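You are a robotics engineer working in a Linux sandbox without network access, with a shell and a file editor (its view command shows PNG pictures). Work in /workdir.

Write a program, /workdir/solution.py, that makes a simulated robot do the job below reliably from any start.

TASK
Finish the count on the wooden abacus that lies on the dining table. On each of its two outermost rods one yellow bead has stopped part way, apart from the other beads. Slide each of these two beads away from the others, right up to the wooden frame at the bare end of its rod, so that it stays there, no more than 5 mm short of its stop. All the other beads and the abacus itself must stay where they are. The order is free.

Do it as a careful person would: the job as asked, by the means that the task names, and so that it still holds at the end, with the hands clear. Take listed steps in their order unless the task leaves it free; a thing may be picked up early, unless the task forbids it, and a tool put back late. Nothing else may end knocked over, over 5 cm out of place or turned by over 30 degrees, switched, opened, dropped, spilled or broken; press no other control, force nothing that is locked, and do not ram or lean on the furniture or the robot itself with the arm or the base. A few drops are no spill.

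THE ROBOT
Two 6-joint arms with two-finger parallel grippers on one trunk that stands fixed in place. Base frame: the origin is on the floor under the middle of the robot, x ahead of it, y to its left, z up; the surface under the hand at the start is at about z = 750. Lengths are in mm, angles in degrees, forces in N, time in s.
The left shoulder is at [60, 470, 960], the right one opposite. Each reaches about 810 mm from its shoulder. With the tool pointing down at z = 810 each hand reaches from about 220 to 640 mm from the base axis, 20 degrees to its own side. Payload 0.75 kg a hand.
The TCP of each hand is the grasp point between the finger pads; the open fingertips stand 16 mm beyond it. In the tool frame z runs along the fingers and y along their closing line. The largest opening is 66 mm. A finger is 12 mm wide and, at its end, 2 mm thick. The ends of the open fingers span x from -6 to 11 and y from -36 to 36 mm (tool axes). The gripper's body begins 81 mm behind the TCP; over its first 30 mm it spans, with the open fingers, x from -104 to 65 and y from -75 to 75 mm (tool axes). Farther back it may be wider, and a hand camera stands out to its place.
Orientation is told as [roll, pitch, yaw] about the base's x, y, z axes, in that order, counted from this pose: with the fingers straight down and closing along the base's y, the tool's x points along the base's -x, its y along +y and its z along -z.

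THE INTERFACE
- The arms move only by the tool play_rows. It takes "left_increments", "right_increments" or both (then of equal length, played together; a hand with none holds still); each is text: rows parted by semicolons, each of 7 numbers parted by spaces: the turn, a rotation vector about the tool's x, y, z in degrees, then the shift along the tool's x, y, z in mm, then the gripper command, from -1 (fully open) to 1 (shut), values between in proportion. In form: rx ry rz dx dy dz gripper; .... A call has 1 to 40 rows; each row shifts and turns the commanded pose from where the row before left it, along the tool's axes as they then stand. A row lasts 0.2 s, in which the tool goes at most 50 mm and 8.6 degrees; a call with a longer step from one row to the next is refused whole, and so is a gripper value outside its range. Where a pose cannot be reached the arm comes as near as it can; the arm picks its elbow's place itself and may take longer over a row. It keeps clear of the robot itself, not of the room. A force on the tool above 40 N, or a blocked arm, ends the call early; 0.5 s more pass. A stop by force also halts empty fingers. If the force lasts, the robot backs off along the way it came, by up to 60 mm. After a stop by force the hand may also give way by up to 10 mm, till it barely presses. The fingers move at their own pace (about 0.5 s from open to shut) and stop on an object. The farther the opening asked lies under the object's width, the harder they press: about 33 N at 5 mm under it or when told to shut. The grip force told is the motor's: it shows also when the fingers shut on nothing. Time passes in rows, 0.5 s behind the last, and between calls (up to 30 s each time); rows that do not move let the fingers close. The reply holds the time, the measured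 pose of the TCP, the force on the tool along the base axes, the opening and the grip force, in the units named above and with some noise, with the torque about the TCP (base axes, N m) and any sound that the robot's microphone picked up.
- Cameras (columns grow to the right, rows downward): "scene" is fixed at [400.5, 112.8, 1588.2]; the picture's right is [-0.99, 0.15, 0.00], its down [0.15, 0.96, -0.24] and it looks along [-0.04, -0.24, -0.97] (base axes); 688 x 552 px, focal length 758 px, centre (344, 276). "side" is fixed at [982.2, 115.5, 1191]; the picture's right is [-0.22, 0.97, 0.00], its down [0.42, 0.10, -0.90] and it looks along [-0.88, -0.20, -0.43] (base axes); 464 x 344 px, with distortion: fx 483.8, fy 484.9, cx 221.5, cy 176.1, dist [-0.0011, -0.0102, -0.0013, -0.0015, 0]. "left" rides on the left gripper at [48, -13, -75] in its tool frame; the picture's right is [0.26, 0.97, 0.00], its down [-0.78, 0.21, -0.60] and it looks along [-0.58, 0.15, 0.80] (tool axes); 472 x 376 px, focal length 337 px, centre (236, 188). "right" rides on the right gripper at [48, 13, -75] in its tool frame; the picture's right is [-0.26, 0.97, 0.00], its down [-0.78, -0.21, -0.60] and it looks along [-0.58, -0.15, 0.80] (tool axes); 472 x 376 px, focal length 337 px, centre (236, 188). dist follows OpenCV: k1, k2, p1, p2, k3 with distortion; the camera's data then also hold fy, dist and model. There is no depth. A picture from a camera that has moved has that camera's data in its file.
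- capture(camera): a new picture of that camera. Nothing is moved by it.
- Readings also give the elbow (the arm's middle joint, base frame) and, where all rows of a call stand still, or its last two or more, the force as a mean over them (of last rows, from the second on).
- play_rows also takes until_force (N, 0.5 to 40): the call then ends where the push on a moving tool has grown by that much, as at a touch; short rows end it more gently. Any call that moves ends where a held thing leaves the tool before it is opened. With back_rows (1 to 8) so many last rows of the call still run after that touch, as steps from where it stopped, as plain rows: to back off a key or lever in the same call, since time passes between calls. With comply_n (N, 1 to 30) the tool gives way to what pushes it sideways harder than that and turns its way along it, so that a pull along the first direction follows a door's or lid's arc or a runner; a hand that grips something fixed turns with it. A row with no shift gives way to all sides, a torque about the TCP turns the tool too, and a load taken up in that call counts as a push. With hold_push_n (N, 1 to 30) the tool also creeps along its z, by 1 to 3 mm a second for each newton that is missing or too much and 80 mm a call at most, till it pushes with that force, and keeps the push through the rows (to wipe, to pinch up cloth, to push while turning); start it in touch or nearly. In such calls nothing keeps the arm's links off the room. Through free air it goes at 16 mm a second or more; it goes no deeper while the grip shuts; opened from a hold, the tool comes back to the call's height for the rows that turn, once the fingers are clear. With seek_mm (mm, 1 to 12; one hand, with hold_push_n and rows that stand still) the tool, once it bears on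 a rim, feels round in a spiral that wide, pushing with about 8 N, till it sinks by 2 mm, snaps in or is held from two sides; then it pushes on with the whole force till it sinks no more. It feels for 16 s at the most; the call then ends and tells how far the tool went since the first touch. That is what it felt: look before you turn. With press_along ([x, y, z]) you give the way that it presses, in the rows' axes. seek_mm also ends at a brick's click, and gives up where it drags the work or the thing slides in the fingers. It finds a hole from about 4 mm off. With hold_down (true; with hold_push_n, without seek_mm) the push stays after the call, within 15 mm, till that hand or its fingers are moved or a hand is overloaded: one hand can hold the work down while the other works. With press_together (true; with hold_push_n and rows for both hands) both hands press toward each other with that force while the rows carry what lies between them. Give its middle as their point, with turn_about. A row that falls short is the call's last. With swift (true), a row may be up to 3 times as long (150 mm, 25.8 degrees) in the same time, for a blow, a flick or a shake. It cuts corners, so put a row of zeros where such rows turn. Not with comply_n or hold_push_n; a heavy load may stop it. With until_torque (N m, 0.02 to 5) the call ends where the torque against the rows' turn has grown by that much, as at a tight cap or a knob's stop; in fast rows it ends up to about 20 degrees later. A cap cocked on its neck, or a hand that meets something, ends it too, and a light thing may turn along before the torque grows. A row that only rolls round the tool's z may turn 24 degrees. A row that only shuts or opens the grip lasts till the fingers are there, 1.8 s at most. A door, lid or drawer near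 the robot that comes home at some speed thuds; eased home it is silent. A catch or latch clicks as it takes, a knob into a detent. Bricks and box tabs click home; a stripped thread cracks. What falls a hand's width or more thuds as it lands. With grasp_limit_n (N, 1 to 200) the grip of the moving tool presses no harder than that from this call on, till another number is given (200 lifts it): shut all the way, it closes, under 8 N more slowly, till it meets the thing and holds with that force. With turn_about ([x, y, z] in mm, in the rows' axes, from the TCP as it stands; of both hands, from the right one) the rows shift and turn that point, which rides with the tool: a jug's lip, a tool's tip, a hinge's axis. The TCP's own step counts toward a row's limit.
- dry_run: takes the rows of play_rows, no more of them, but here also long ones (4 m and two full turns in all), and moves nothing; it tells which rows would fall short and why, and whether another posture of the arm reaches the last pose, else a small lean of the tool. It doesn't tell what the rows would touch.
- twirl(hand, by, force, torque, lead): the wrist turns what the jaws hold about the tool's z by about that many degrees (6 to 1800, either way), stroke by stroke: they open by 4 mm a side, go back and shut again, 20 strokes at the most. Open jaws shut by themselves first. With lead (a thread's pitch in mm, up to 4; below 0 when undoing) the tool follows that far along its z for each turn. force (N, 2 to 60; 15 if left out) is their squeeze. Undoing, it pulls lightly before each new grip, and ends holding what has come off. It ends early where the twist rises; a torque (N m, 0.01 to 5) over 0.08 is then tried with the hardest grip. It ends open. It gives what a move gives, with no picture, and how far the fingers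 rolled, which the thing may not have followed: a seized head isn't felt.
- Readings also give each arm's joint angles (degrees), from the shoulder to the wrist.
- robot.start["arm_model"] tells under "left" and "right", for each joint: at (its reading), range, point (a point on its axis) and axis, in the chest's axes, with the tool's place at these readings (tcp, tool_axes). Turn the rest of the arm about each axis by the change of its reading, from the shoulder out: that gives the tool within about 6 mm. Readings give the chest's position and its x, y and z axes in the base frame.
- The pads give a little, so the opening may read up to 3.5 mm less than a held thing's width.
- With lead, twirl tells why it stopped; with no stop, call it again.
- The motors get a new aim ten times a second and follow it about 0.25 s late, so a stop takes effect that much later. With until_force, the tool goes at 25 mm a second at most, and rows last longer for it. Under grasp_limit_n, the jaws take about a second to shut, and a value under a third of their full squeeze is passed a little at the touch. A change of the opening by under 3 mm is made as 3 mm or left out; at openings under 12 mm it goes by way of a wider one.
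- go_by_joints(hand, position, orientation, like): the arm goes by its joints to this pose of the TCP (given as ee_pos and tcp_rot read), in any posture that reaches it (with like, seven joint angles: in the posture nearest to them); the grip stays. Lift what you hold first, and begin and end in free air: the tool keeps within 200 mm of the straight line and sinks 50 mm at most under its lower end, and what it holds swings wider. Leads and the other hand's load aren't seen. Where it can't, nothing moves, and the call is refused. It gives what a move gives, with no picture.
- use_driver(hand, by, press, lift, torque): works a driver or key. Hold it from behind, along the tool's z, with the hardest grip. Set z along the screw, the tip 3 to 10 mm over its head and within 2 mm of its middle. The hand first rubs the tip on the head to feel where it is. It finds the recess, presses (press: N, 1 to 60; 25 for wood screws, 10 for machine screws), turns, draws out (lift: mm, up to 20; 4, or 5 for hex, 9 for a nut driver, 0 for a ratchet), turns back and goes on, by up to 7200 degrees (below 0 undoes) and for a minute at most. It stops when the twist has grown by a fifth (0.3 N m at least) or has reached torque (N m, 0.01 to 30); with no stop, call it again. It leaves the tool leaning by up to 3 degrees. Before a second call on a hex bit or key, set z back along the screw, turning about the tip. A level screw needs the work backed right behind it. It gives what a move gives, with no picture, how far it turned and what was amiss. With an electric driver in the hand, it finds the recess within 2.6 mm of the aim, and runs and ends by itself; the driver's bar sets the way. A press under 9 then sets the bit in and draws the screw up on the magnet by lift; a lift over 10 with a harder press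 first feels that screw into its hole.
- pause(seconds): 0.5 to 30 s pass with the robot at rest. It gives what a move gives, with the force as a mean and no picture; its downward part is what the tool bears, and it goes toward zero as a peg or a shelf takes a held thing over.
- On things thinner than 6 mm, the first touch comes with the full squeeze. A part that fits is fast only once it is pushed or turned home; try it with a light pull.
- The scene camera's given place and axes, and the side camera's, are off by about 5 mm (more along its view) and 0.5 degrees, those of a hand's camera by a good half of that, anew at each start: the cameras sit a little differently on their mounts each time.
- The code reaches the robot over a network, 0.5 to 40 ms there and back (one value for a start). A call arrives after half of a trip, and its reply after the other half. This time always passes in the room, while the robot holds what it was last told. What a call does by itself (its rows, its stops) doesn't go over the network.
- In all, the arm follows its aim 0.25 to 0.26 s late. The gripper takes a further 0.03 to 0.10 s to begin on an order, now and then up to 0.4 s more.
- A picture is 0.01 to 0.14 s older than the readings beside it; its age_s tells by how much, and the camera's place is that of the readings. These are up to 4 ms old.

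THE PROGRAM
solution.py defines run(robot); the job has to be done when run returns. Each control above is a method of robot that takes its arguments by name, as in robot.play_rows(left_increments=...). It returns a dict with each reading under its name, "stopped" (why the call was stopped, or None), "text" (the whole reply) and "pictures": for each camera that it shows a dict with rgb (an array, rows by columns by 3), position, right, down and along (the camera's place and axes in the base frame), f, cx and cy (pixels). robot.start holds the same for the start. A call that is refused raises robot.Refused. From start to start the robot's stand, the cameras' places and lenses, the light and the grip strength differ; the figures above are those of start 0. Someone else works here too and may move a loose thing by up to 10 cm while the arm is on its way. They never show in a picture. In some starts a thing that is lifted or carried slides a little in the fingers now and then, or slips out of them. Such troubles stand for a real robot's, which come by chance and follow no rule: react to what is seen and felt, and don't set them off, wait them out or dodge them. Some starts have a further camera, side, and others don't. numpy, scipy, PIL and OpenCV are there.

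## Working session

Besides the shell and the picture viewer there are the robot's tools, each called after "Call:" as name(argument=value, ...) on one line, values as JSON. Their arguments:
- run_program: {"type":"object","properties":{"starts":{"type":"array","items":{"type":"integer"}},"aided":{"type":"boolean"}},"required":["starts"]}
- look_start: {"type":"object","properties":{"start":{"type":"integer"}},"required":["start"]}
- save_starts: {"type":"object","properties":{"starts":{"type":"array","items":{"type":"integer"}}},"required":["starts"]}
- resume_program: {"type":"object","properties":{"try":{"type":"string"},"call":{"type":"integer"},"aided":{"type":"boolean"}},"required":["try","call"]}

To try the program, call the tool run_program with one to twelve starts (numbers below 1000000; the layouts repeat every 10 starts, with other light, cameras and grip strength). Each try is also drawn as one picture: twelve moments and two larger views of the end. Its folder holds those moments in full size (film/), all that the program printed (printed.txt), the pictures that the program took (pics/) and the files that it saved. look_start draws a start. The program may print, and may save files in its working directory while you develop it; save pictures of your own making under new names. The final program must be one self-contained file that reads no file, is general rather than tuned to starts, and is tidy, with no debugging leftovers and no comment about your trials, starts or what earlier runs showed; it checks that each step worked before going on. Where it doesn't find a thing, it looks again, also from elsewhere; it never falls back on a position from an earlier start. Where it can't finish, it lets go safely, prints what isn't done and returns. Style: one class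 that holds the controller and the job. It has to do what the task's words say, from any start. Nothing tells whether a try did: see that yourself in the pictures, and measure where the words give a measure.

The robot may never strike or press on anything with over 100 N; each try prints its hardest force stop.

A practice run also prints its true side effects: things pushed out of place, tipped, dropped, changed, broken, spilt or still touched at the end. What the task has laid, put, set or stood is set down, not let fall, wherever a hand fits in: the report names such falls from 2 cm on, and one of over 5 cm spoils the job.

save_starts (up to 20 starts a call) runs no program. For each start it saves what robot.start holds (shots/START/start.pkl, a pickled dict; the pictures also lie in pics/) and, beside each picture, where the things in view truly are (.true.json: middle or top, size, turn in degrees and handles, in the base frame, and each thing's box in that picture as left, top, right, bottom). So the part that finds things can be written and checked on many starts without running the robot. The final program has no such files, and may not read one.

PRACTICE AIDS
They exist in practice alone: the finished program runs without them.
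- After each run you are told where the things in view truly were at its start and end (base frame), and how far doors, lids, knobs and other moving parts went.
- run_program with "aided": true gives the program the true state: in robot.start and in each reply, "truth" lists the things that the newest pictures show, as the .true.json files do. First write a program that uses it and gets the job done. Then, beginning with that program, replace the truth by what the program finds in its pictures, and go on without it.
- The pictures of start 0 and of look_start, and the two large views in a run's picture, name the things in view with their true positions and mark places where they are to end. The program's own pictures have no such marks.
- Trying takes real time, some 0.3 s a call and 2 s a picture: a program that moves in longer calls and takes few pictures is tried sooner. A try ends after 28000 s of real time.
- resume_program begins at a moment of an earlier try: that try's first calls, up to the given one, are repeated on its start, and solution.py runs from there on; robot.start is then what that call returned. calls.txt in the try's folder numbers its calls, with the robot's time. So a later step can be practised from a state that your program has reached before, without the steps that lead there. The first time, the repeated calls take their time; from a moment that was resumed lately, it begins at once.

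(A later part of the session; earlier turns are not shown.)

Call:
run_program(starts=[2040,3151,4262,5373,6484,7595,8606,9717,10828,11939,52344,734567])

```text
start 2040: the program ran to its end; ended at 64 s after 68 calls; force stops 0; side effects: none; picture: runs/015_start2040/film.png
truly, at the start (base frame, mm): bead 1 of the ones middle [487.0, 10.0, 769.0], slid to 35.0 (shut 0.0, open 60.0); bead 1 of the ten thousands middle [487.0, -110.0, 769.0], slid to 35.0 (shut 0.0, open 60.0); bead 9 of the ten thousands middle [360.0, -110.0, 769.0], slid to 0.0 (shut 0.0, open 60.0); bead 10 of the ten thousands middle [348.0, -110.0, 769.0], slid to 0.0 (shut 0.0, open 60.0); bead 8 of the ten thousands middle [371.0, -110.0, 769.0], slid to 0.0 (shut 0.0, open 60.0); bead 7 of the ten thousands middle [383.0, -110.0, 769.0], slid to 0.0 (shut 0.0, open 60.0); bead 6 of the ten thousands middle [394.0, -110.0, 769.0], slid to 0.0 (shut 0.0, open 60.0); bead 5 of the ten thousands middle [406.0, -110.0, 769.0], slid to 0.0 (shut 0.0, open 60.0); bead 4 of the ten thousands middle [417.0, -110.0, 769.0], slid to 0.0 (shut 0.0, open 60.0); bead 10 of the ones middle [348.0, 10.0, 769.0], slid to 0.0 (shut 0.0, open 60.0); bead 3 of the ten thousands middle [429.0, -110.0, 769.0], slid to 0.0 (shut 0.0, open 60.0); bead 9 of the ones middle [360.0, 10.0, 769.0], slid to 0.0 (shut 0.0, open 60.0); bead 8 of the ones middle [371.0, 10.0, 769.0], slid to 0.0 (shut 0.0, open 60.0); bead 9 of the thousands middle [360.0, -80.0, 769.0], slid to 0.0 (shut 0.0, open 60.0); bead 10 of the thousands middle [348.0, -80.0, 769.0], slid to 0.0 (shut 0.0, open 60.0); bead 8 of the thousands middle [371.0, -80.0, 769.0], slid to 0.0 (shut 0.0, open 60.0)
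truly, at the end (base frame, mm): bead 1 of the ones middle [511.0, 10.0, 769.0], slid to 59.7 (shut 0.0, open 60.0); bead 1 of the ten thousands middle [511.0, -110.0, 769.0], slid to 59.6 (shut 0.0, open 60.0); bead 7 of the ten thousands middle [383.0, -110.0, 769.0], slid to 0.0 (shut 0.0, open 60.0); bead 6 of the ten thousands middle [394.0, -110.0, 769.0], slid to 0.0 (shut 0.0, open 60.0); bead 8 of the ten thousands middle [371.0, -110.0, 769.0], slid to 0.0 (shut 0.0, open 60.0); bead 5 of the ten thousands middle [406.0, -110.0, 769.0], slid to 0.0 (shut 0.0, open 60.0); bead 9 of the ten thousands middle [360.0, -110.0, 769.0], slid to 0.0 (shut 0.0, open 60.0); bead 4 of the ten thousands middle [417.0, -110.0, 769.0], slid to 0.0 (shut 0.0, open 60.0); bead 10 of the ten thousands middle [348.0, -110.0, 769.0], slid to 0.0 (shut 0.0, open 60.0); bead 3 of the ten thousands middle [429.0, -110.0, 769.0], slid to 0.0 (shut 0.0, open 60.0); bead 2 of the ten thousands middle [440.0, -110.0, 769.0], slid to 0.0 (shut 0.0, open 60.0); bead 7 of the thousands middle [383.0, -80.0, 769.0], slid to 0.0 (shut 0.0, open 60.0); bead 6 of the thousands middle [394.0, -80.0, 769.0], slid to 0.0 (shut 0.0, open 60.0); bead 8 of the thousands middle [371.0, -80.0, 769.0], slid to 0.0 (shut 0.0, open 60.0); bead 5 of the thousands middle [406.0, -80.0, 769.0], slid to 0.0 (shut 0.0, open 60.0); bead 9 of the thousands middle [360.0, -80.0, 769.0], slid to 0.0 (shut 0.0, open 60.0)
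truly, parts that move: bead 1 of the ones slides from 0 (shut) to 60 (open) mm: 35 at the start, 35 to 59.7 on the way, 59.7 at the end; bead 1 of the ten thousands slides from 0 (shut) to 60 (open) mm: 35 at the start, 35 to 59.6 on the way, 59.6 at the end; bead 9 of the ten thousands slides from 0 (shut) to 60 (open) mm: 0 at the start, 0 to 0 on the way, 0 at the end; bead 10 of the ten thousands slides from 0 (shut) to 60 (open) mm: 0 at the start, 0 to 0 on the way, 0 at the end; bead 8 of the ten thousands slides from 0 (shut) to 60 (open) mm: 0 at the start, 0 to 0 on the way, 0 at the end; bead 7 of the ten thousands slides from 0 (shut) to 60 (open) mm: 0 at the start, 0 to 0 on the way, 0 at the end; bead 6 of the ten thousands slides from 0 (shut) to 60 (open) mm: 0 at the start, 0 to 0 on the way, 0 at the end; bead 5 of the ten thousands slides from 0 (shut) to 60 (open) mm: 0 at the start, 0 to 0 on the way, 0 at the end
The right bead is at the frame, about 0 mm from its stop.
The left bead is at the frame, about 0 mm from its stop.

start 3151: the program ran to its end; ended at 69 s after 69 calls; force stops 0; side effects: none; picture: runs/015_start3151/film.png
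truly, at the start (base frame, mm): bead 1 of the ones middle [437.0, 60.0, 769.0], slid to 35.0 (shut 0.0, open 60.0); bead 1 of the ten thousands middle [437.0, -60.0, 769.0], slid to 35.0 (shut 0.0, open 60.0); bead 7 of the ten thousands middle [333.0, -60.0, 769.0], slid to 0.0 (shut 0.0, open 60.0); bead 6 of the ten thousands middle [344.0, -60.0, 769.0], slid to 0.0 (shut 0.0, open 60.0); bead 8 of the ten thousands middle [321.0, -60.0, 769.0], slid to 0.0 (shut 0.0, open 60.0); bead 5 of the ten thousands middle [356.0, -60.0, 769.0], slid to 0.0 (shut 0.0, open 60.0); bead 9 of the ten thousands middle [310.0, -60.0, 769.0], slid to 0.0 (shut 0.0, open 60.0); bead 4 of the ten thousands middle [367.0, -60.0, 769.0], slid to 0.0 (shut 0.0, open 60.0); bead 10 of the ten thousands middle [298.0, -60.0, 769.0], slid to 0.0 (shut 0.0, open 60.0); bead 3 of the ten thousands middle [379.0, -60.0, 769.0], slid to 0.0 (shut 0.0, open 60.0); bead 2 of the ten thousands middle [390.0, -60.0, 769.0], slid to 0.0 (shut 0.0, open 60.0); bead 7 of the thousands middle [333.0, -30.0, 769.0], slid to 0.0 (shut 0.0, open 60.0); bead 6 of the thousands middle [344.0, -30.0, 769.0], slid to 0.0 (shut 0.0, open 60.0); bead 8 of the thousands middle [321.0, -30.0, 769.0], slid to 0.0 (shut 0.0, open 60.0); bead 5 of the thousands middle [356.0, -30.0, 769.0], slid to 0.0 (shut 0.0, open 60.0); bead 9 of the thousands middle [310.0, -30.0, 769.0], slid to 0.0 (shut 0.0, open 60.0)
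truly, at the end (base frame, mm): bead 1 of the ones middle [462.0, 60.0, 769.0], slid to 60.0 (shut 0.0, open 60.0); bead 1 of the ten thousands middle [462.0, -60.0, 769.0], slid to 60.0 (shut 0.0, open 60.0); sour cherry middle [584.0, -289.0, 763.0], turned 130.0 degrees; sour cherry middle [584.0, -263.0, 763.0], turned -140.0 degrees; sour cherry middle [584.0, -237.0, 763.0], turned 41.0 degrees; sour cherry middle [584.0, -211.0, 763.0], turned 176.0 degrees; bead 2 of the ones middle [390.0, 60.0, 769.0], slid to 0.0 (shut 0.0, open 60.0); bead 3 of the ones middle [379.0, 60.0, 769.0], slid to 0.0 (shut 0.0, open 60.0); bead 4 of the ones middle [367.0, 60.0, 769.0], slid to 0.0 (shut 0.0, open 60.0); bead 5 of the ones middle [356.0, 60.0, 769.0], slid to 0.0 (shut 0.0, open 60.0); bead 6 of the ones middle [344.0, 60.0, 769.0], slid to 0.0 (shut 0.0, open 60.0); bead 2 of the ten thousands middle [390.0, -60.0, 769.0], slid to 0.0 (shut 0.0, open 60.0); bead 3 of the ten thousands middle [379.0, -60.0, 769.0], slid to 0.0 (shut 0.0, open 60.0); bead 4 of the ten thousands middle [367.0, -60.0, 769.0], slid to 0.0 (shut 0.0, open 60.0); bead 7 of the ones middle [333.0, 60.0, 769.0], slid to 0.0 (shut 0.0, open 60.0); sour cherry middle [610.0, -289.0, 763.0], turned -70.0 degrees
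truly, parts that move: bead 1 of the ones slides from 0 (shut) to 60 (open) mm: 35 at the start, 35 to 60 on the way, 60 at the end; bead 1 of the ten thousands slides from 0 (shut) to 60 (open) mm: 35 at the start, 35 to 60 on the way, 60 at the end; bead 7 of the ten thousands slides from 0 (shut) to 60 (open) mm: 0 at the start, 0 to 0 on the way, 0 at the end; bead 6 of the ten thousands slides from 0 (shut) to 60 (open) mm: 0 at the start, 0 to 0 on the way, 0 at the end; bead 8 of the ten thousands slides from 0 (shut) to 60 (open) mm: 0 at the start, 0 to 0 on the way, 0 at the end; bead 5 of the ten thousands slides from 0 (shut) to 60 (open) mm: 0 at the start, 0 to 0 on the way, 0 at the end; bead 9 of the ten thousands slides from 0 (shut) to 60 (open) mm: 0 at the start, 0 to 0 on the way, 0 at the end; bead 4 of the ten thousands slides from 0 (shut) to 60 (open) mm: 0 at the start, 0 to 0 on the way, 0 at the end
The right bead is at the frame, about 0 mm from its stop.
The left bead is at the frame, about 0 mm from its stop.

start 4262: the program ran to its end; ended at 66 s after 69 calls; force stops 0; side effects: none; picture: runs/015_start4262/film.png
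truly, at the start (base frame, mm): bead 1 of the ones middle [487.0, 60.0, 769.0], slid to 35.0 (shut 0.0, open 60.0); bead 1 of the ten thousands middle [487.0, -60.0, 769.0], slid to 35.0 (shut 0.0, open 60.0); bead 6 of the ones middle [394.0, 60.0, 769.0], slid to 0.0 (shut 0.0, open 60.0); bead 7 of the ones middle [383.0, 60.0, 769.0], slid to 0.0 (shut 0.0, open 60.0); bead 5 of the ones middle [406.0, 60.0, 769.0], slid to 0.0 (shut 0.0, open 60.0); bead 8 of the ones middle [371.0, 60.0, 769.0], slid to 0.0 (shut 0.0, open 60.0); bead 4 of the ones middle [417.0, 60.0, 769.0], slid to 0.0 (shut 0.0, open 60.0); bead 9 of the ones middle [360.0, 60.0, 769.0], slid to 0.0 (shut 0.0, open 60.0); bead 3 of the ones middle [429.0, 60.0, 769.0], slid to 0.0 (shut 0.0, open 60.0); bead 10 of the ones middle [348.0, 60.0, 769.0], slid to 0.0 (shut 0.0, open 60.0); bead 2 of the ones middle [440.0, 60.0, 769.0], slid to 0.0 (shut 0.0, open 60.0); bead 6 of the tens middle [394.0, 30.0, 769.0], slid to 0.0 (shut 0.0, open 60.0); bead 7 of the tens middle [383.0, 30.0, 769.0], slid to 0.0 (shut 0.0, open 60.0); bead 5 of the tens middle [406.0, 30.0, 769.0], slid to 0.0 (shut 0.0, open 60.0); bead 8 of the tens middle [371.0, 30.0, 769.0], slid to 0.0 (shut 0.0, open 60.0); bead 4 of the tens middle [417.0, 30.0, 769.0], slid to 0.0 (shut 0.0, open 60.0)
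truly, at the end (base frame, mm): bead 1 of the ones middle [512.0, 60.0, 769.0], slid to 60.0 (shut 0.0, open 60.0); bead 1 of the ten thousands middle [512.0, -60.0, 769.0], slid to 60.0 (shut 0.0, open 60.0); bead 6 of the ones middle [394.0, 60.0, 769.0], slid to 0.0 (shut 0.0, open 60.0); bead 7 of the ones middle [383.0, 60.0, 769.0], slid to 0.0 (shut 0.0, open 60.0); bead 5 of the ones middle [406.0, 60.0, 769.0], slid to 0.0 (shut 0.0, open 60.0); bead 8 of the ones middle [371.0, 60.0, 769.0], slid to 0.0 (shut 0.0, open 60.0); bead 4 of the ones middle [417.0, 60.0, 769.0], slid to 0.0 (shut 0.0, open 60.0); bead 9 of the ones middle [360.0, 60.0, 769.0], slid to 0.0 (shut 0.0, open 60.0); bead 7 of the ten thousands middle [383.0, -60.0, 769.0], slid to 0.0 (shut 0.0, open 60.0); bead 6 of the ten thousands middle [394.0, -60.0, 769.0], slid to 0.0 (shut 0.0, open 60.0); bead 3 of the ones middle [429.0, 60.0, 769.0], slid to 0.0 (shut 0.0, open 60.0); bead 8 of the ten thousands middle [371.0, -60.0, 769.0], slid to 0.0 (shut 0.0, open 60.0); bead 5 of the ten thousands middle [406.0, -60.0, 769.0], slid to 0.0 (shut 0.0, open 60.0); bead 10 of the ones middle [348.0, 60.0, 769.0], slid to 0.0 (shut 0.0, open 60.0); bead 9 of the ten thousands middle [360.0, -60.0, 769.0], slid to 0.0 (shut 0.0, open 60.0); bead 4 of the ten thousands middle [417.0, -60.0, 769.0], slid to 0.0 (shut 0.0, open 60.0)
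truly, parts that move: bead 1 of the ones slides from 0 (shut) to 60 (open) mm: 35 at the start, 35 to 60 on the way, 60 at the end; bead 1 of the ten thousands slides from 0 (shut) to 60 (open) mm: 35 at the start, 35 to 60 on the way, 60 at the end; bead 6 of the ones slides from 0 (shut) to 60 (open) mm: 0 at the start, 0 to 0 on the way, 0 at the end; bead 7 of the ones slides from 0 (shut) to 60 (open) mm: 0 at the start, 0 to 0 on the way, 0 at the end; bead 5 of the ones slides from 0 (shut) to 60 (open) mm: 0 at the start, 0 to 0 on the way, 0 at the end; bead 8 of the ones slides from 0 (shut) to 60 (open) mm: 0 at the start, 0 to 0 on the way, 0 at the end; bead 4 of the ones slides from 0 (shut) to 60 (open) mm: 0 at the start, 0 to 0 on the way, 0 at the end; bead 9 of the ones slides from 0 (shut) to 60 (open) mm: 0 at the start, 0 to 0 on the way, 0 at the end
The right bead is at the frame, about 1 mm from its stop.
The left bead is at the frame, about 1 mm from its stop.

start 5373: the program ran to its end; ended at 66 s after 71 calls; force stops 0; side effects: none; picture: runs/015_start5373/film.png
truly, at the start (base frame, mm): bead 1 of the ones middle [487.0, 10.0, 769.0], slid to 35.0 (shut 0.0, open 60.0); bead 1 of the ten thousands middle [487.0, -110.0, 769.0], slid to 35.0 (shut 0.0, open 60.0); bead 6 of the ten thousands middle [394.0, -110.0, 769.0], slid to 0.0 (shut 0.0, open 60.0); bead 5 of the ten thousands middle [406.0, -110.0, 769.0], slid to 0.0 (shut 0.0, open 60.0); bead 7 of the ten thousands middle [383.0, -110.0, 769.0], slid to 0.0 (shut 0.0, open 60.0); bead 4 of the ten thousands middle [417.0, -110.0, 769.0], slid to 0.0 (shut 0.0, open 60.0); bead 8 of the ten thousands middle [371.0, -110.0, 769.0], slid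 to 0.0 (shut 0.0, open 60.0); bead 3 of the ten thousands middle [429.0, -110.0, 769.0], slid to 0.0 (shut 0.0, open 60.0); bead 9 of the ten thousands middle [360.0, -110.0, 769.0], slid to 0.0 (shut 0.0, open 60.0); bead 2 of the ten thousands middle [440.0, -110.0, 769.0], slid to 0.0 (shut 0.0, open 60.0); bead 10 of the ten thousands middle [348.0, -110.0, 769.0], slid to 0.0 (shut 0.0, open 60.0); bead 6 of the thousands middle [394.0, -80.0, 769.0], slid to 0.0 (shut 0.0, open 60.0); bead 5 of the thousands middle [406.0, -80.0, 769.0], slid to 0.0 (shut 0.0, open 60.0); bead 7 of the thousands middle [383.0, -80.0, 769.0], slid to 0.0 (shut 0.0, open 60.0); bead 4 of the thousands middle [417.0, -80.0, 769.0], slid to 0.0 (shut 0.0, open 60.0); bead 8 of the thousands middle [371.0, -80.0, 769.0], slid to 0.0 (shut 0.0, open 60.0)
truly, at the end (base frame, mm): bead 1 of the ones middle [512.0, 10.0, 769.0], slid to 60.0 (shut 0.0, open 60.0); bead 1 of the ten thousands middle [511.0, -110.0, 769.0], slid to 59.6 (shut 0.0, open 60.0); bead 6 of the ten thousands middle [394.0, -110.0, 769.0], slid to 0.0 (shut 0.0, open 60.0); bead 5 of the ten thousands middle [406.0, -110.0, 769.0], slid to 0.0 (shut 0.0, open 60.0); bead 7 of the ten thousands middle [383.0, -110.0, 769.0], slid to 0.0 (shut 0.0, open 60.0); bead 4 of the ten thousands middle [417.0, -110.0, 769.0], slid to 0.0 (shut 0.0, open 60.0); bead 8 of the ten thousands middle [371.0, -110.0, 769.0], slid to 0.0 (shut 0.0, open 60.0); bead 3 of the ten thousands middle [429.0, -110.0, 769.0], slid to 0.0 (shut 0.0, open 60.0); bead 9 of the ten thousands middle [360.0, -110.0, 769.0], slid to 0.0 (shut 0.0, open 60.0); bead 2 of the ten thousands middle [440.0, -110.0, 769.0], slid to 0.0 (shut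 0.0, open 60.0); bead 10 of the ten thousands middle [348.0, -110.0, 769.0], slid to 0.0 (shut 0.0, open 60.0); bead 6 of the thousands middle [394.0, -80.0, 769.0], slid to 0.0 (shut 0.0, open 60.0); bead 5 of the thousands middle [406.0, -80.0, 769.0], slid to 0.0 (shut 0.0, open 60.0); bead 7 of the thousands middle [383.0, -80.0, 769.0], slid to 0.0 (shut 0.0, open 60.0); bead 4 of the thousands middle [417.0, -80.0, 769.0], slid to 0.0 (shut 0.0, open 60.0); bead 8 of the thousands middle [371.0, -80.0, 769.0], slid to 0.0 (shut 0.0, open 60.0)
truly, parts that move: bead 1 of the ones slides from 0 (shut) to 60 (open) mm: 35 at the start, 35 to 60 on the way, 60 at the end; bead 1 of the ten thousands slides from 0 (shut) to 60 (open) mm: 35 at the start, 35 to 59.6 on the way, 59.6 at the end; bead 6 of the ten thousands slides from 0 (shut) to 60 (open) mm: 0 at the start, 0 to 0 on the way, 0 at the end; bead 5 of the ten thousands slides from 0 (shut) to 60 (open) mm: 0 at the start, 0 to 0 on the way, 0 at the end; bead 7 of the ten thousands slides from 0 (shut) to 60 (open) mm: 0 at the start, 0 to 0 on the way, 0 at the end; bead 4 of the ten thousands slides from 0 (shut) to 60 (open) mm: 0 at the start, 0 to 0 on the way, 0 at the end; bead 8 of the ten thousands slides from 0 (shut) to 60 (open) mm: 0 at the start, 0 to 0 on the way, 0 at the end; bead 3 of the ten thousands slides from 0 (shut) to 60 (open) mm: 0 at the start, 0 to 0 on the way, 0 at the end
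The right bead is at the frame, about 1 mm from its stop.
The left bead is at the frame, about 0 mm from its stop.

start 6484: the program ran to its end; ended at 66 s after 67 calls; force stops 0; side effects: none; picture: runs/015_start6484/film.png
truly, at the start (base frame, mm): bead 1 of the ones middle [437.0, 60.0, 769.0], slid to 35.0 (shut 0.0, open 60.0); bead 1 of the ten thousands middle [437.0, -60.0, 769.0], slid to 35.0 (shut 0.0, open 60.0); bead 7 of the ten thousands middle [333.0, -60.0, 769.0], slid to 0.0 (shut 0.0, open 60.0); bead 6 of the ten thousands middle [344.0, -60.0, 769.0], slid to 0.0 (shut 0.0, open 60.0); bead 8 of the ten thousands middle [321.0, -60.0, 769.0], slid to 0.0 (shut 0.0, open 60.0); bead 5 of the ten thousands middle [356.0, -60.0, 769.0], slid to 0.0 (shut 0.0, open 60.0); bead 9 of the ten thousands middle [310.0, -60.0, 769.0], slid to 0.0 (shut 0.0, open 60.0); bead 4 of the ten thousands middle [367.0, -60.0, 769.0], slid to 0.0 (shut 0.0, open 60.0); bead 10 of the ten thousands middle [298.0, -60.0, 769.0], slid to 0.0 (shut 0.0, open 60.0); bead 3 of the ten thousands middle [379.0, -60.0, 769.0], slid to 0.0 (shut 0.0, open 60.0); bead 2 of the ten thousands middle [390.0, -60.0, 769.0], slid to 0.0 (shut 0.0, open 60.0); bead 7 of the thousands middle [333.0, -30.0, 769.0], slid to 0.0 (shut 0.0, open 60.0); bead 6 of the thousands middle [344.0, -30.0, 769.0], slid to 0.0 (shut 0.0, open 60.0); bead 8 of the thousands middle [321.0, -30.0, 769.0], slid to 0.0 (shut 0.0, open 60.0); bead 5 of the thousands middle [356.0, -30.0, 769.0], slid to 0.0 (shut 0.0, open 60.0); bead 9 of the thousands middle [310.0, -30.0, 769.0], slid to 0.0 (shut 0.0, open 60.0)
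truly, at the end (base frame, mm): bead 1 of the ones middle [462.0, 60.0, 769.0], slid to 59.8 (shut 0.0, open 60.0); bead 1 of the ten thousands middle [462.0, -60.0, 769.0], slid to 59.8 (shut 0.0, open 60.0); sour cherry middle [584.0, -289.0, 763.0], turned 130.0 degrees; sour cherry middle [584.0, -263.0, 763.0], turned -140.0 degrees; sour cherry middle [584.0, -237.0, 763.0], turned 41.0 degrees; sour cherry middle [584.0, -211.0, 763.0], turned 176.0 degrees; bead 2 of the ones middle [390.0, 60.0, 769.0], slid to 0.0 (shut 0.0, open 60.0); bead 3 of the ones middle [379.0, 60.0, 769.0], slid to 0.0 (shut 0.0, open 60.0); bead 4 of the ones middle [367.0, 60.0, 769.0], slid to 0.0 (shut 0.0, open 60.0); bead 5 of the ones middle [356.0, 60.0, 769.0], slid to 0.0 (shut 0.0, open 60.0); bead 6 of the ones middle [344.0, 60.0, 769.0], slid to 0.0 (shut 0.0, open 60.0); bead 2 of the ten thousands middle [390.0, -60.0, 769.0], slid to 0.0 (shut 0.0, open 60.0); bead 3 of the ten thousands middle [379.0, -60.0, 769.0], slid to 0.0 (shut 0.0, open 60.0); bead 7 of the ones middle [333.0, 60.0, 769.0], slid to 0.0 (shut 0.0, open 60.0); bead 4 of the ten thousands middle [367.0, -60.0, 769.0], slid to 0.0 (shut 0.0, open 60.0); bead 5 of the ten thousands middle [356.0, -60.0, 769.0], slid to 0.0 (shut 0.0, open 60.0)
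truly, parts that move: bead 1 of the ones slides from 0 (shut) to 60 (open) mm: 35 at the start, 35 to 59.8 on the way, 59.8 at the end; bead 1 of the ten thousands slides from 0 (shut) to 60 (open) mm: 35 at the start, 35 to 59.8 on the way, 59.8 at the end; bead 7 of the ten thousands slides from 0 (shut) to 60 (open) mm: 0 at the start, 0 to 0 on the way, 0 at the end; bead 6 of the ten thousands slides from 0 (shut) to 60 (open) mm: 0 at the start, 0 to 0 on the way, 0 at the end; bead 8 of the ten thousands slides from 0 (shut) to 60 (open) mm: 0 at the start, 0 to 0 on the way, 0 at the end; bead 5 of the ten thousands slides from 0 (shut) to 60 (open) mm: 0 at the start, 0 to 0 on the way, 0 at the end; bead 9 of the ten thousands slides from 0 (shut) to 60 (open) mm: 0 at the start, 0 to 0 on the way, 0 at the end; bead 4 of the ten thousands slides from 0 (shut) to 60 (open) mm: 0 at the start, 0 to 0 on the way, 0 at the end
The right bead is at the frame, about 1 mm from its stop.
The left bead is at the frame, about 0 mm from its stop.

start 7595: the program ran to its end; ended at 68 s after 67 calls; force stops 0; side effects: none; picture: runs/015_start7595/film.png
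truly, at the start (base frame, mm): bead 1 of the ones middle [487.0, 60.0, 769.0], slid to 35.0 (shut 0.0, open 60.0); bead 1 of the ten thousands middle [487.0, -60.0, 769.0], slid to 35.0 (shut 0.0, open 60.0); bead 6 of the ten thousands middle [394.0, -60.0, 769.0], slid to 0.0 (shut 0.0, open 60.0); bead 5 of the ten thousands middle [406.0, -60.0, 769.0], slid to 0.0 (shut 0.0, open 60.0); bead 7 of the ten thousands middle [383.0, -60.0, 769.0], slid to 0.0 (shut 0.0, open 60.0); bead 4 of the ten thousands middle [417.0, -60.0, 769.0], slid to 0.0 (shut 0.0, open 60.0); bead 8 of the ten thousands middle [371.0, -60.0, 769.0], slid to 0.0 (shut 0.0, open 60.0); bead 3 of the ten thousands middle [429.0, -60.0, 769.0], slid to 0.0 (shut 0.0, open 60.0); bead 9 of the ten thousands middle [360.0, -60.0, 769.0], slid to 0.0 (shut 0.0, open 60.0); bead 2 of the ten thousands middle [440.0, -60.0, 769.0], slid to 0.0 (shut 0.0, open 60.0); bead 10 of the ten thousands middle [348.0, -60.0, 769.0], slid to 0.0 (shut 0.0, open 60.0); bead 6 of the thousands middle [394.0, -30.0, 769.0], slid to 0.0 (shut 0.0, open 60.0); bead 5 of the thousands middle [406.0, -30.0, 769.0], slid to 0.0 (shut 0.0, open 60.0); bead 7 of the thousands middle [383.0, -30.0, 769.0], slid to 0.0 (shut 0.0, open 60.0); bead 4 of the thousands middle [417.0, -30.0, 769.0], slid to 0.0 (shut 0.0, open 60.0); bead 8 of the thousands middle [371.0, -30.0, 769.0], slid to 0.0 (shut 0.0, open 60.0)
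truly, at the end (base frame, mm): bead 1 of the ones middle [511.0, 60.0, 769.0], slid to 59.5 (shut 0.0, open 60.0); bead 1 of the ten thousands middle [511.0, -60.0, 769.0], slid to 59.2 (shut 0.0, open 60.0); bead 6 of the ones middle [394.0, 60.0, 769.0], slid to 0.0 (shut 0.0, open 60.0); bead 7 of the ones middle [383.0, 60.0, 769.0], slid to 0.0 (shut 0.0, open 60.0); bead 5 of the ones middle [406.0, 60.0, 769.0], slid to 0.0 (shut 0.0, open 60.0); bead 8 of the ones middle [371.0, 60.0, 769.0], slid to 0.0 (shut 0.0, open 60.0); bead 4 of the ones middle [417.0, 60.0, 769.0], slid to 0.0 (shut 0.0, open 60.0); bead 9 of the ones middle [360.0, 60.0, 769.0], slid to 0.0 (shut 0.0, open 60.0); bead 3 of the ones middle [429.0, 60.0, 769.0], slid to 0.0 (shut 0.0, open 60.0); bead 10 of the ones middle [348.0, 60.0, 769.0], slid to 0.0 (shut 0.0, open 60.0); bead 2 of the ones middle [440.0, 60.0, 769.0], slid to 0.0 (shut 0.0, open 60.0); bead 6 of the ten thousands middle [394.0, -60.0, 769.0], slid to 0.0 (shut 0.0, open 60.0); bead 7 of the ten thousands middle [383.0, -60.0, 769.0], slid to 0.0 (shut 0.0, open 60.0); bead 5 of the ten thousands middle [406.0, -60.0, 769.0], slid to 0.0 (shut 0.0, open 60.0); bead 8 of the ten thousands middle [371.0, -60.0, 769.0], slid to 0.0 (shut 0.0, open 60.0); bead 4 of the ten thousands middle [417.0, -60.0, 769.0], slid to 0.0 (shut 0.0, open 60.0)
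truly, parts that move: bead 1 of the ones slides from 0 (shut) to 60 (open) mm: 35 at the start, 35 to 59.5 on the way, 59.5 at the end; bead 1 of the ten thousands slides from 0 (shut) to 60 (open) mm: 35 at the start, 35 to 59.2 on the way, 59.2 at the end; bead 6 of the ten thousands slides from 0 (shut) to 60 (open) mm: 0 at the start, 0 to 0 on the way, 0 at the end; bead 5 of the ten thousands slides from 0 (shut) to 60 (open) mm: 0 at the start, 0 to 0 on the way, 0 at the end; bead 7 of the ten thousands slides from 0 (shut) to 60 (open) mm: 0 at the start, 0 to 0 on the way, 0 at the end; bead 4 of the ten thousands slides from 0 (shut) to 60 (open) mm: 0 at the start, 0 to 0 on the way, 0 at the end; bead 8 of the ten thousands slides from 0 (shut) to 60 (open) mm: 0 at the start, 0 to 0 on the way, 0 at the end; bead 3 of the ten thousands slides from 0 (shut) to 60 (open) mm: 0 at the start, 0 to 0 on the way, 0 at the end
The right bead is at the frame, about 1 mm from its stop.
The left bead is at the frame, about 1 mm from its stop.

start 8606: the program ran to its end; ended at 68 s after 72 calls; force stops 0; side effects: none; picture: runs/015_start8606/film.png
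truly, at the start (base frame, mm): bead 1 of the ones middle [487.0, 10.0, 769.0], slid to 35.0 (shut 0.0, open 60.0); bead 1 of the ten thousands middle [487.0, -110.0, 769.0], slid to 35.0 (shut 0.0, open 60.0); bead 10 of the ones middle [348.0, 10.0, 769.0], slid to 0.0 (shut 0.0, open 60.0); bead 9 of the ones middle [360.0, 10.0, 769.0], slid to 0.0 (shut 0.0, open 60.0); bead 8 of the ones middle [371.0, 10.0, 769.0], slid to 0.0 (shut 0.0, open 60.0); bead 7 of the ones middle [383.0, 10.0, 769.0], slid to 0.0 (shut 0.0, open 60.0); bead 6 of the ones middle [394.0, 10.0, 769.0], slid to 0.0 (shut 0.0, open 60.0); bead 5 of the ones middle [406.0, 10.0, 769.0], slid to 0.0 (shut 0.0, open 60.0); bead 4 of the ones middle [417.0, 10.0, 769.0], slid to 0.0 (shut 0.0, open 60.0); bead 10 of the tens middle [348.0, -20.0, 769.0], slid to 0.0 (shut 0.0, open 60.0); bead 9 of the tens middle [360.0, -20.0, 769.0], slid to 0.0 (shut 0.0, open 60.0); bead 3 of the ones middle [429.0, 10.0, 769.0], slid to 0.0 (shut 0.0, open 60.0); bead 8 of the tens middle [371.0, -20.0, 769.0], slid to 0.0 (shut 0.0, open 60.0); bead 7 of the tens middle [383.0, -20.0, 769.0], slid to 0.0 (shut 0.0, open 60.0); bead 2 of the ones middle [440.0, 10.0, 769.0], slid to 0.0 (shut 0.0, open 60.0); bead 6 of the tens middle [394.0, -20.0, 769.0], slid to 0.0 (shut 0.0, open 60.0)
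truly, at the end (base frame, mm): bead 1 of the ones middle [511.0, 10.0, 769.0], slid to 59.0 (shut 0.0, open 60.0); bead 1 of the ten thousands middle [511.0, -110.0, 769.0], slid to 59.1 (shut 0.0, open 60.0); bead 6 of the ten thousands middle [394.0, -110.0, 769.0], slid to 0.0 (shut 0.0, open 60.0); bead 7 of the ten thousands middle [383.0, -110.0, 769.0], slid to 0.0 (shut 0.0, open 60.0); bead 5 of the ten thousands middle [406.0, -110.0, 769.0], slid to 0.0 (shut 0.0, open 60.0); bead 8 of the ten thousands middle [371.0, -110.0, 769.0], slid to 0.0 (shut 0.0, open 60.0); bead 4 of the ten thousands middle [417.0, -110.0, 769.0], slid to 0.0 (shut 0.0, open 60.0); bead 9 of the ten thousands middle [360.0, -110.0, 769.0], slid to 0.0 (shut 0.0, open 60.0); bead 3 of the ten thousands middle [429.0, -110.0, 769.0], slid to 0.0 (shut 0.0, open 60.0); bead 10 of the ten thousands middle [348.0, -110.0, 769.0], slid to 0.0 (shut 0.0, open 60.0); bead 2 of the ten thousands middle [440.0, -110.0, 769.0], slid to 0.0 (shut 0.0, open 60.0); bead 6 of the thousands middle [394.0, -80.0, 769.0], slid to 0.0 (shut 0.0, open 60.0); bead 7 of the thousands middle [383.0, -80.0, 769.0], slid to 0.0 (shut 0.0, open 60.0); bead 5 of the thousands middle [406.0, -80.0, 769.0], slid to 0.0 (shut 0.0, open 60.0); bead 8 of the thousands middle [371.0, -80.0, 769.0], slid to 0.0 (shut 0.0, open 60.0); bead 4 of the thousands middle [417.0, -80.0, 769.0], slid to 0.0 (shut 0.0, open 60.0)
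truly, parts that move: bead 1 of the ones slides from 0 (shut) to 60 (open) mm: 35 at the start, 35 to 59 on the way, 59 at the end; bead 1 of the ten thousands slides from 0 (shut) to 60 (open) mm: 35 at the start, 35 to 59.1 on the way, 59.1 at the end; bead 10 of the ones slides from 0 (shut) to 60 (open) mm: 0 at the start, 0 to 0 on the way, 0 at the end; bead 9 of the ones slides from 0 (shut) to 60 (open) mm: 0 at the start, 0 to 0 on the way, 0 at the end; bead 8 of the ones slides from 0 (shut) to 60 (open) mm: 0 at the start, 0 to 0 on the way, 0 at the end; bead 7 of the ones slides from 0 (shut) to 60 (open) mm: 0 at the start, 0 to 0 on the way, 0 at the end; bead 6 of the ones slides from 0 (shut) to 60 (open) mm: 0 at the start, 0 to 0 on the way, 0 at the end; bead 5 of the ones slides from 0 (shut) to 60 (open) mm: 0 at the start, 0 to 0 on the way, 0 at the end
The right bead is at the frame, about 1 mm from its stop.
The left bead is at the frame, about 2 mm from its stop.

start 9717: the program ran to its end; ended at 66 s after 69 calls; force stops 0; side effects: none; picture: runs/015_start9717/film.png
truly, at the start (base frame, mm): bead 1 of the ones middle [437.0, 60.0, 769.0], slid to 35.0 (shut 0.0, open 60.0); bead 1 of the ten thousands middle [437.0, -60.0, 769.0], slid to 35.0 (shut 0.0, open 60.0); bead 7 of the ten thousands middle [333.0, -60.0, 769.0], slid to 0.0 (shut 0.0, open 60.0); bead 8 of the ten thousands middle [321.0, -60.0, 769.0], slid to 0.0 (shut 0.0, open 60.0); bead 6 of the ten thousands middle [344.0, -60.0, 769.0], slid to 0.0 (shut 0.0, open 60.0); bead 9 of the ten thousands middle [310.0, -60.0, 769.0], slid to 0.0 (shut 0.0, open 60.0); bead 5 of the ten thousands middle [356.0, -60.0, 769.0], slid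 to 0.0 (shut 0.0, open 60.0); bead 10 of the ten thousands middle [298.0, -60.0, 769.0], slid to 0.0 (shut 0.0, open 60.0); bead 4 of the ten thousands middle [367.0, -60.0, 769.0], slid to 0.0 (shut 0.0, open 60.0); bead 3 of the ten thousands middle [379.0, -60.0, 769.0], slid to 0.0 (shut 0.0, open 60.0); bead 2 of the ten thousands middle [390.0, -60.0, 769.0], slid to 0.0 (shut 0.0, open 60.0); bead 7 of the thousands middle [333.0, -30.0, 769.0], slid to 0.0 (shut 0.0, open 60.0); bead 8 of the thousands middle [321.0, -30.0, 769.0], slid to 0.0 (shut 0.0, open 60.0); bead 6 of the thousands middle [344.0, -30.0, 769.0], slid to 0.0 (shut 0.0, open 60.0); bead 9 of the thousands middle [310.0, -30.0, 769.0], slid to 0.0 (shut 0.0, open 60.0); bead 5 of the thousands middle [356.0, -30.0, 769.0], slid to 0.0 (shut 0.0, open 60.0)
truly, at the end (base frame, mm): bead 1 of the ones middle [462.0, 60.0, 769.0], slid to 59.9 (shut 0.0, open 60.0); bead 1 of the ten thousands middle [461.0, -60.0, 769.0], slid to 59.6 (shut 0.0, open 60.0); sour cherry middle [584.0, -263.0, 763.0], turned -140.0 degrees; sour cherry middle [584.0, -289.0, 763.0], turned 130.0 degrees; sour cherry middle [584.0, -237.0, 763.0], turned 41.0 degrees; bead 2 of the ones middle [390.0, 60.0, 769.0], slid to 0.0 (shut 0.0, open 60.0); bead 3 of the ones middle [379.0, 60.0, 769.0], slid to 0.0 (shut 0.0, open 60.0); bead 4 of the ones middle [367.0, 60.0, 769.0], slid to 0.0 (shut 0.0, open 60.0); sour cherry middle [584.0, -211.0, 763.0], turned 176.0 degrees; bead 5 of the ones middle [356.0, 60.0, 769.0], slid to 0.0 (shut 0.0, open 60.0); bead 6 of the ones middle [344.0, 60.0, 769.0], slid to 0.0 (shut 0.0, open 60.0); bead 2 of the ten thousands middle [390.0, -60.0, 769.0], slid to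 0.0 (shut 0.0, open 60.0); bead 3 of the ten thousands middle [379.0, -60.0, 769.0], slid to 0.0 (shut 0.0, open 60.0); bead 4 of the ten thousands middle [367.0, -60.0, 769.0], slid to 0.0 (shut 0.0, open 60.0); bead 5 of the ten thousands middle [356.0, -60.0, 769.0], slid to 0.0 (shut 0.0, open 60.0); bead 7 of the ones middle [333.0, 60.0, 769.0], slid to 0.0 (shut 0.0, open 60.0)
truly, parts that move: bead 1 of the ones slides from 0 (shut) to 60 (open) mm: 35 at the start, 35 to 59.9 on the way, 59.9 at the end; bead 1 of the ten thousands slides from 0 (shut) to 60 (open) mm: 35 at the start, 35 to 59.6 on the way, 59.6 at the end; bead 7 of the ten thousands slides from 0 (shut) to 60 (open) mm: 0 at the start, 0 to 0 on the way, 0 at the end; bead 8 of the ten thousands slides from 0 (shut) to 60 (open) mm: 0 at the start, 0 to 0 on the way, 0 at the end; bead 6 of the ten thousands slides from 0 (shut) to 60 (open) mm: 0 at the start, 0 to 0 on the way, 0 at the end; bead 9 of the ten thousands slides from 0 (shut) to 60 (open) mm: 0 at the start, 0 to 0 on the way, 0 at the end; bead 5 of the ten thousands slides from 0 (shut) to 60 (open) mm: 0 at the start, 0 to 0 on the way, 0 at the end; bead 10 of the ten thousands slides from 0 (shut) to 60 (open) mm: 0 at the start, 0 to 0 on the way, 0 at the end
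The right bead is at the frame, about 1 mm from its stop.
The left bead is at the frame, about 0 mm from its stop.

start 10828: the program ran to its end; ended at 67 s after 67 calls; force stops 0; side effects: none; picture: runs/015_start10828/film.png
truly, at the start (base frame, mm): bead 1 of the ones middle [487.0, 60.0, 769.0], slid to 35.0 (shut 0.0, open 60.0); bead 1 of the ten thousands middle [487.0, -60.0, 769.0], slid to 35.0 (shut 0.0, open 60.0); bead 10 of the ones middle [348.0, 60.0, 769.0], slid to 0.0 (shut 0.0, open 60.0); bead 9 of the ones middle [360.0, 60.0, 769.0], slid to 0.0 (shut 0.0, open 60.0); bead 8 of the ones middle [371.0, 60.0, 769.0], slid to 0.0 (shut 0.0, open 60.0); bead 7 of the ones middle [383.0, 60.0, 769.0], slid to 0.0 (shut 0.0, open 60.0); bead 6 of the ones middle [394.0, 60.0, 769.0], slid to 0.0 (shut 0.0, open 60.0); bead 10 of the tens middle [348.0, 30.0, 769.0], slid to 0.0 (shut 0.0, open 60.0); bead 5 of the ones middle [406.0, 60.0, 769.0], slid to 0.0 (shut 0.0, open 60.0); bead 9 of the tens middle [360.0, 30.0, 769.0], slid to 0.0 (shut 0.0, open 60.0); bead 8 of the tens middle [371.0, 30.0, 769.0], slid to 0.0 (shut 0.0, open 60.0); bead 7 of the tens middle [383.0, 30.0, 769.0], slid to 0.0 (shut 0.0, open 60.0); bead 4 of the ones middle [417.0, 60.0, 769.0], slid to 0.0 (shut 0.0, open 60.0); bead 6 of the tens middle [394.0, 30.0, 769.0], slid to 0.0 (shut 0.0, open 60.0); bead 3 of the ones middle [429.0, 60.0, 769.0], slid to 0.0 (shut 0.0, open 60.0); bead 5 of the tens middle [406.0, 30.0, 769.0], slid to 0.0 (shut 0.0, open 60.0)
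truly, at the end (base frame, mm): bead 1 of the ones middle [511.0, 60.0, 769.0], slid to 59.5 (shut 0.0, open 60.0); bead 1 of the ten thousands middle [512.0, -60.0, 769.0], slid to 60.0 (shut 0.0, open 60.0); bead 6 of the ones middle [394.0, 60.0, 769.0], slid to 0.0 (shut 0.0, open 60.0); bead 7 of the ones middle [383.0, 60.0, 769.0], slid to 0.0 (shut 0.0, open 60.0); bead 5 of the ones middle [406.0, 60.0, 769.0], slid to 0.0 (shut 0.0, open 60.0); bead 8 of the ones middle [371.0, 60.0, 769.0], slid to 0.0 (shut 0.0, open 60.0); bead 4 of the ones middle [417.0, 60.0, 769.0], slid to 0.0 (shut 0.0, open 60.0); bead 9 of the ones middle [360.0, 60.0, 769.0], slid to 0.0 (shut 0.0, open 60.0); bead 3 of the ones middle [429.0, 60.0, 769.0], slid to 0.0 (shut 0.0, open 60.0); bead 10 of the ones middle [348.0, 60.0, 769.0], slid to 0.0 (shut 0.0, open 60.0); bead 2 of the ones middle [440.0, 60.0, 769.0], slid to 0.0 (shut 0.0, open 60.0); bead 6 of the ten thousands middle [394.0, -60.0, 769.0], slid to 0.0 (shut 0.0, open 60.0); bead 7 of the ten thousands middle [383.0, -60.0, 769.0], slid to 0.0 (shut 0.0, open 60.0); bead 5 of the ten thousands middle [406.0, -60.0, 769.0], slid to 0.0 (shut 0.0, open 60.0); bead 8 of the ten thousands middle [371.0, -60.0, 769.0], slid to 0.0 (shut 0.0, open 60.0); bead 4 of the ten thousands middle [417.0, -60.0, 769.0], slid to 0.0 (shut 0.0, open 60.0)
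truly, parts that move: bead 1 of the ones slides from 0 (shut) to 60 (open) mm: 35 at the start, 35 to 59.5 on the way, 59.5 at the end; bead 1 of the ten thousands slides from 0 (shut) to 60 (open) mm: 35 at the start, 35 to 60 on the way, 60 at the end; bead 10 of the ones slides from 0 (shut) to 60 (open) mm: 0 at the start, 0 to 0 on the way, 0 at the end; bead 9 of the ones slides from 0 (shut) to 60 (open) mm: 0 at the start, 0 to 0 on the way, 0 at the end; bead 8 of the ones slides from 0 (shut) to 60 (open) mm: 0 at the start, 0 to 0 on the way, 0 at the end; bead 7 of the ones slides from 0 (shut) to 60 (open) mm: 0 at the start, 0 to 0 on the way, 0 at the end; bead 6 of the ones slides from 0 (shut) to 60 (open) mm: 0 at the start, 0 to 0 on the way, 0 at the end; bead 10 of the tens slides from 0 (shut) to 60 (open) mm: 0 at the start, 0 to 0 on the way, 0 at the end
The right bead is at the frame, about 1 mm from its stop.
The left bead is at the frame, about 1 mm from its stop.

start 11939: the program ran to its end; ended at 70 s after 74 calls; force stops 0; side effects: none; picture: runs/015_start11939/film.png
truly, at the start (base frame, mm): bead 1 of the ones middle [487.0, 10.0, 769.0], slid to 35.0 (shut 0.0, open 60.0); bead 1 of the ten thousands middle [487.0, -110.0, 769.0], slid to 35.0 (shut 0.0, open 60.0); bead 10 of the ones middle [348.0, 10.0, 769.0], slid to 0.0 (shut 0.0, open 60.0); bead 9 of the ones middle [360.0, 10.0, 769.0], slid to 0.0 (shut 0.0, open 60.0); bead 8 of the ones middle [371.0, 10.0, 769.0], slid to 0.0 (shut 0.0, open 60.0); bead 7 of the ones middle [383.0, 10.0, 769.0], slid to 0.0 (shut 0.0, open 60.0); bead 6 of the ones middle [394.0, 10.0, 769.0], slid to 0.0 (shut 0.0, open 60.0); bead 5 of the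 ones middle [406.0, 10.0, 769.0], slid to 0.0 (shut 0.0, open 60.0); bead 4 of the ones middle [417.0, 10.0, 769.0], slid to 0.0 (shut 0.0, open 60.0); bead 10 of the tens middle [348.0, -20.0, 769.0], slid to 0.0 (shut 0.0, open 60.0); bead 9 of the tens middle [360.0, -20.0, 769.0], slid to 0.0 (shut 0.0, open 60.0); bead 8 of the tens middle [371.0, -20.0, 769.0], slid to 0.0 (shut 0.0, open 60.0); bead 3 of the ones middle [429.0, 10.0, 769.0], slid to 0.0 (shut 0.0, open 60.0); bead 7 of the tens middle [383.0, -20.0, 769.0], slid to 0.0 (shut 0.0, open 60.0); bead 6 of the tens middle [394.0, -20.0, 769.0], slid to 0.0 (shut 0.0, open 60.0); bead 2 of the ten thousands middle [440.0, -110.0, 769.0], slid to 0.0 (shut 0.0, open 60.0)
truly, at the end (base frame, mm): bead 1 of the ones middle [511.0, 10.0, 769.0], slid to 59.3 (shut 0.0, open 60.0); bead 1 of the ten thousands middle [512.0, -110.0, 769.0], slid to 60.0 (shut 0.0, open 60.0); bead 7 of the ten thousands middle [383.0, -110.0, 769.0], slid to 0.0 (shut 0.0, open 60.0); bead 6 of the ten thousands middle [394.0, -110.0, 769.0], slid to 0.0 (shut 0.0, open 60.0); bead 8 of the ten thousands middle [371.0, -110.0, 769.0], slid to 0.0 (shut 0.0, open 60.0); bead 5 of the ten thousands middle [406.0, -110.0, 769.0], slid to 0.0 (shut 0.0, open 60.0); bead 9 of the ten thousands middle [360.0, -110.0, 769.0], slid to 0.0 (shut 0.0, open 60.0); bead 4 of the ten thousands middle [417.0, -110.0, 769.0], slid to 0.0 (shut 0.0, open 60.0); bead 10 of the ten thousands middle [348.0, -110.0, 769.0], slid to 0.0 (shut 0.0, open 60.0); bead 3 of the ten thousands middle [429.0, -110.0, 769.0], slid to 0.0 (shut 0.0, open 60.0); bead 2 of the ten thousands middle [440.0, -110.0, 769.0], slid to 0.0 (shut 0.0, open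 60.0); bead 7 of the thousands middle [383.0, -80.0, 769.0], slid to 0.0 (shut 0.0, open 60.0); bead 6 of the thousands middle [394.0, -80.0, 769.0], slid to 0.0 (shut 0.0, open 60.0); bead 8 of the thousands middle [371.0, -80.0, 769.0], slid to 0.0 (shut 0.0, open 60.0); bead 5 of the thousands middle [406.0, -80.0, 769.0], slid to 0.0 (shut 0.0, open 60.0); bead 9 of the thousands middle [360.0, -80.0, 769.0], slid to 0.0 (shut 0.0, open 60.0)
truly, parts that move: bead 1 of the ones slides from 0 (shut) to 60 (open) mm: 35 at the start, 35 to 59.3 on the way, 59.3 at the end; bead 1 of the ten thousands slides from 0 (shut) to 60 (open) mm: 35 at the start, 35 to 60 on the way, 60 at the end; bead 10 of the ones slides from 0 (shut) to 60 (open) mm: 0 at the start, 0 to 0 on the way, 0 at the end; bead 9 of the ones slides from 0 (shut) to 60 (open) mm: 0 at the start, 0 to 0 on the way, 0 at the end; bead 8 of the ones slides from 0 (shut) to 60 (open) mm: 0 at the start, 0 to 0 on the way, 0 at the end; bead 7 of the ones slides from 0 (shut) to 60 (open) mm: 0 at the start, 0 to 0 on the way, 0 at the end; bead 6 of the ones slides from 0 (shut) to 60 (open) mm: 0 at the start, 0 to 0 on the way, 0 at the end; bead 5 of the ones slides from 0 (shut) to 60 (open) mm: 0 at the start, 0 to 0 on the way, 0 at the end
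The right bead is at the frame, about 1 mm from its stop.
The left bead is at the frame, about 2 mm from its stop.

start 52344: the program ran to its end; ended at 65 s after 65 calls; force stops 0; side effects: none; picture: runs/015_start52344/film.png
truly, at the start (base frame, mm): bead 1 of the ones middle [437.0, 60.0, 769.0], slid to 35.0 (shut 0.0, open 60.0); bead 1 of the ten thousands middle [437.0, -60.0, 769.0], slid to 35.0 (shut 0.0, open 60.0); bead 3 of the ten thousands middle [379.0, -60.0, 769.0], slid to 0.0 (shut 0.0, open 60.0); bead 2 of the ten thousands middle [390.0, -60.0, 769.0], slid to 0.0 (shut 0.0, open 60.0); bead 4 of the ten thousands middle [367.0, -60.0, 769.0], slid to 0.0 (shut 0.0, open 60.0); bead 5 of the ten thousands middle [356.0, -60.0, 769.0], slid to 0.0 (shut 0.0, open 60.0); bead 6 of the ten thousands middle [344.0, -60.0, 769.0], slid to 0.0 (shut 0.0, open 60.0); bead 7 of the ten thousands middle [333.0, -60.0, 769.0], slid to 0.0 (shut 0.0, open 60.0); bead 8 of the ten thousands middle [321.0, -60.0, 769.0], slid to 0.0 (shut 0.0, open 60.0); bead 9 of the ten thousands middle [310.0, -60.0, 769.0], slid to 0.0 (shut 0.0, open 60.0); bead 10 of the ten thousands middle [298.0, -60.0, 769.0], slid to 0.0 (shut 0.0, open 60.0); bead 3 of the thousands middle [379.0, -30.0, 769.0], slid to 0.0 (shut 0.0, open 60.0); bead 2 of the thousands middle [390.0, -30.0, 769.0], slid to 0.0 (shut 0.0, open 60.0); bead 4 of the thousands middle [367.0, -30.0, 769.0], slid to 0.0 (shut 0.0, open 60.0); bead 1 of the thousands middle [402.0, -30.0, 769.0], slid to 0.0 (shut 0.0, open 60.0); bead 5 of the thousands middle [356.0, -30.0, 769.0], slid to 0.0 (shut 0.0, open 60.0)
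truly, at the end (base frame, mm): bead 1 of the ones middle [461.0, 60.0, 769.0], slid to 59.4 (shut 0.0, open 60.0); bead 1 of the ten thousands middle [462.0, -60.0, 769.0], slid to 60.0 (shut 0.0, open 60.0); sour cherry middle [584.0, -263.0, 763.0], turned -140.0 degrees; sour cherry middle [584.0, -289.0, 763.0], turned 130.0 degrees; sour cherry middle [584.0, -237.0, 763.0], turned 41.0 degrees; sour cherry middle [584.0, -211.0, 763.0], turned 176.0 degrees; bead 2 of the ones middle [390.0, 60.0, 769.0], slid to 0.0 (shut 0.0, open 60.0); bead 3 of the ones middle [379.0, 60.0, 769.0], slid to 0.0 (shut 0.0, open 60.0); bead 4 of the ones middle [367.0, 60.0, 769.0], slid to 0.0 (shut 0.0, open 60.0); bead 5 of the ones middle [356.0, 60.0, 769.0], slid to 0.0 (shut 0.0, open 60.0); bead 2 of the ten thousands middle [390.0, -60.0, 769.0], slid to 0.0 (shut 0.0, open 60.0); bead 3 of the ten thousands middle [379.0, -60.0, 769.0], slid to 0.0 (shut 0.0, open 60.0); bead 6 of the ones middle [344.0, 60.0, 769.0], slid to 0.0 (shut 0.0, open 60.0); bead 4 of the ten thousands middle [367.0, -60.0, 769.0], slid to 0.0 (shut 0.0, open 60.0); bead 5 of the ten thousands middle [356.0, -60.0, 769.0], slid to 0.0 (shut 0.0, open 60.0); bead 7 of the ones middle [333.0, 60.0, 769.0], slid to 0.0 (shut 0.0, open 60.0)
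truly, parts that move: bead 1 of the ones slides from 0 (shut) to 60 (open) mm: 35 at the start, 35 to 59.4 on the way, 59.4 at the end; bead 1 of the ten thousands slides from 0 (shut) to 60 (open) mm: 35 at the start, 35 to 60 on the way, 60 at the end; bead 3 of the ten thousands slides from 0 (shut) to 60 (open) mm: 0 at the start, 0 to 0 on the way, 0 at the end; bead 2 of the ten thousands slides from 0 (shut) to 60 (open) mm: 0 at the start, 0 to 0 on the way, 0 at the end; bead 4 of the ten thousands slides from 0 (shut) to 60 (open) mm: 0 at the start, 0 to 0 on the way, 0 at the end; bead 5 of the ten thousands slides from 0 (shut) to 60 (open) mm: 0 at the start, 0 to 0 on the way, 0 at the end; bead 6 of the ten thousands slides from 0 (shut) to 60 (open) mm: 0 at the start, 0 to 0 on the way, 0 at the end; bead 7 of the ten thousands slides from 0 (shut) to 60 (open) mm: 0 at the start, 0 to 0 on the way, 0 at the end
The right bead is at the frame, about 2 mm from its stop.
The left bead is at the frame, about 2 mm from its stop.

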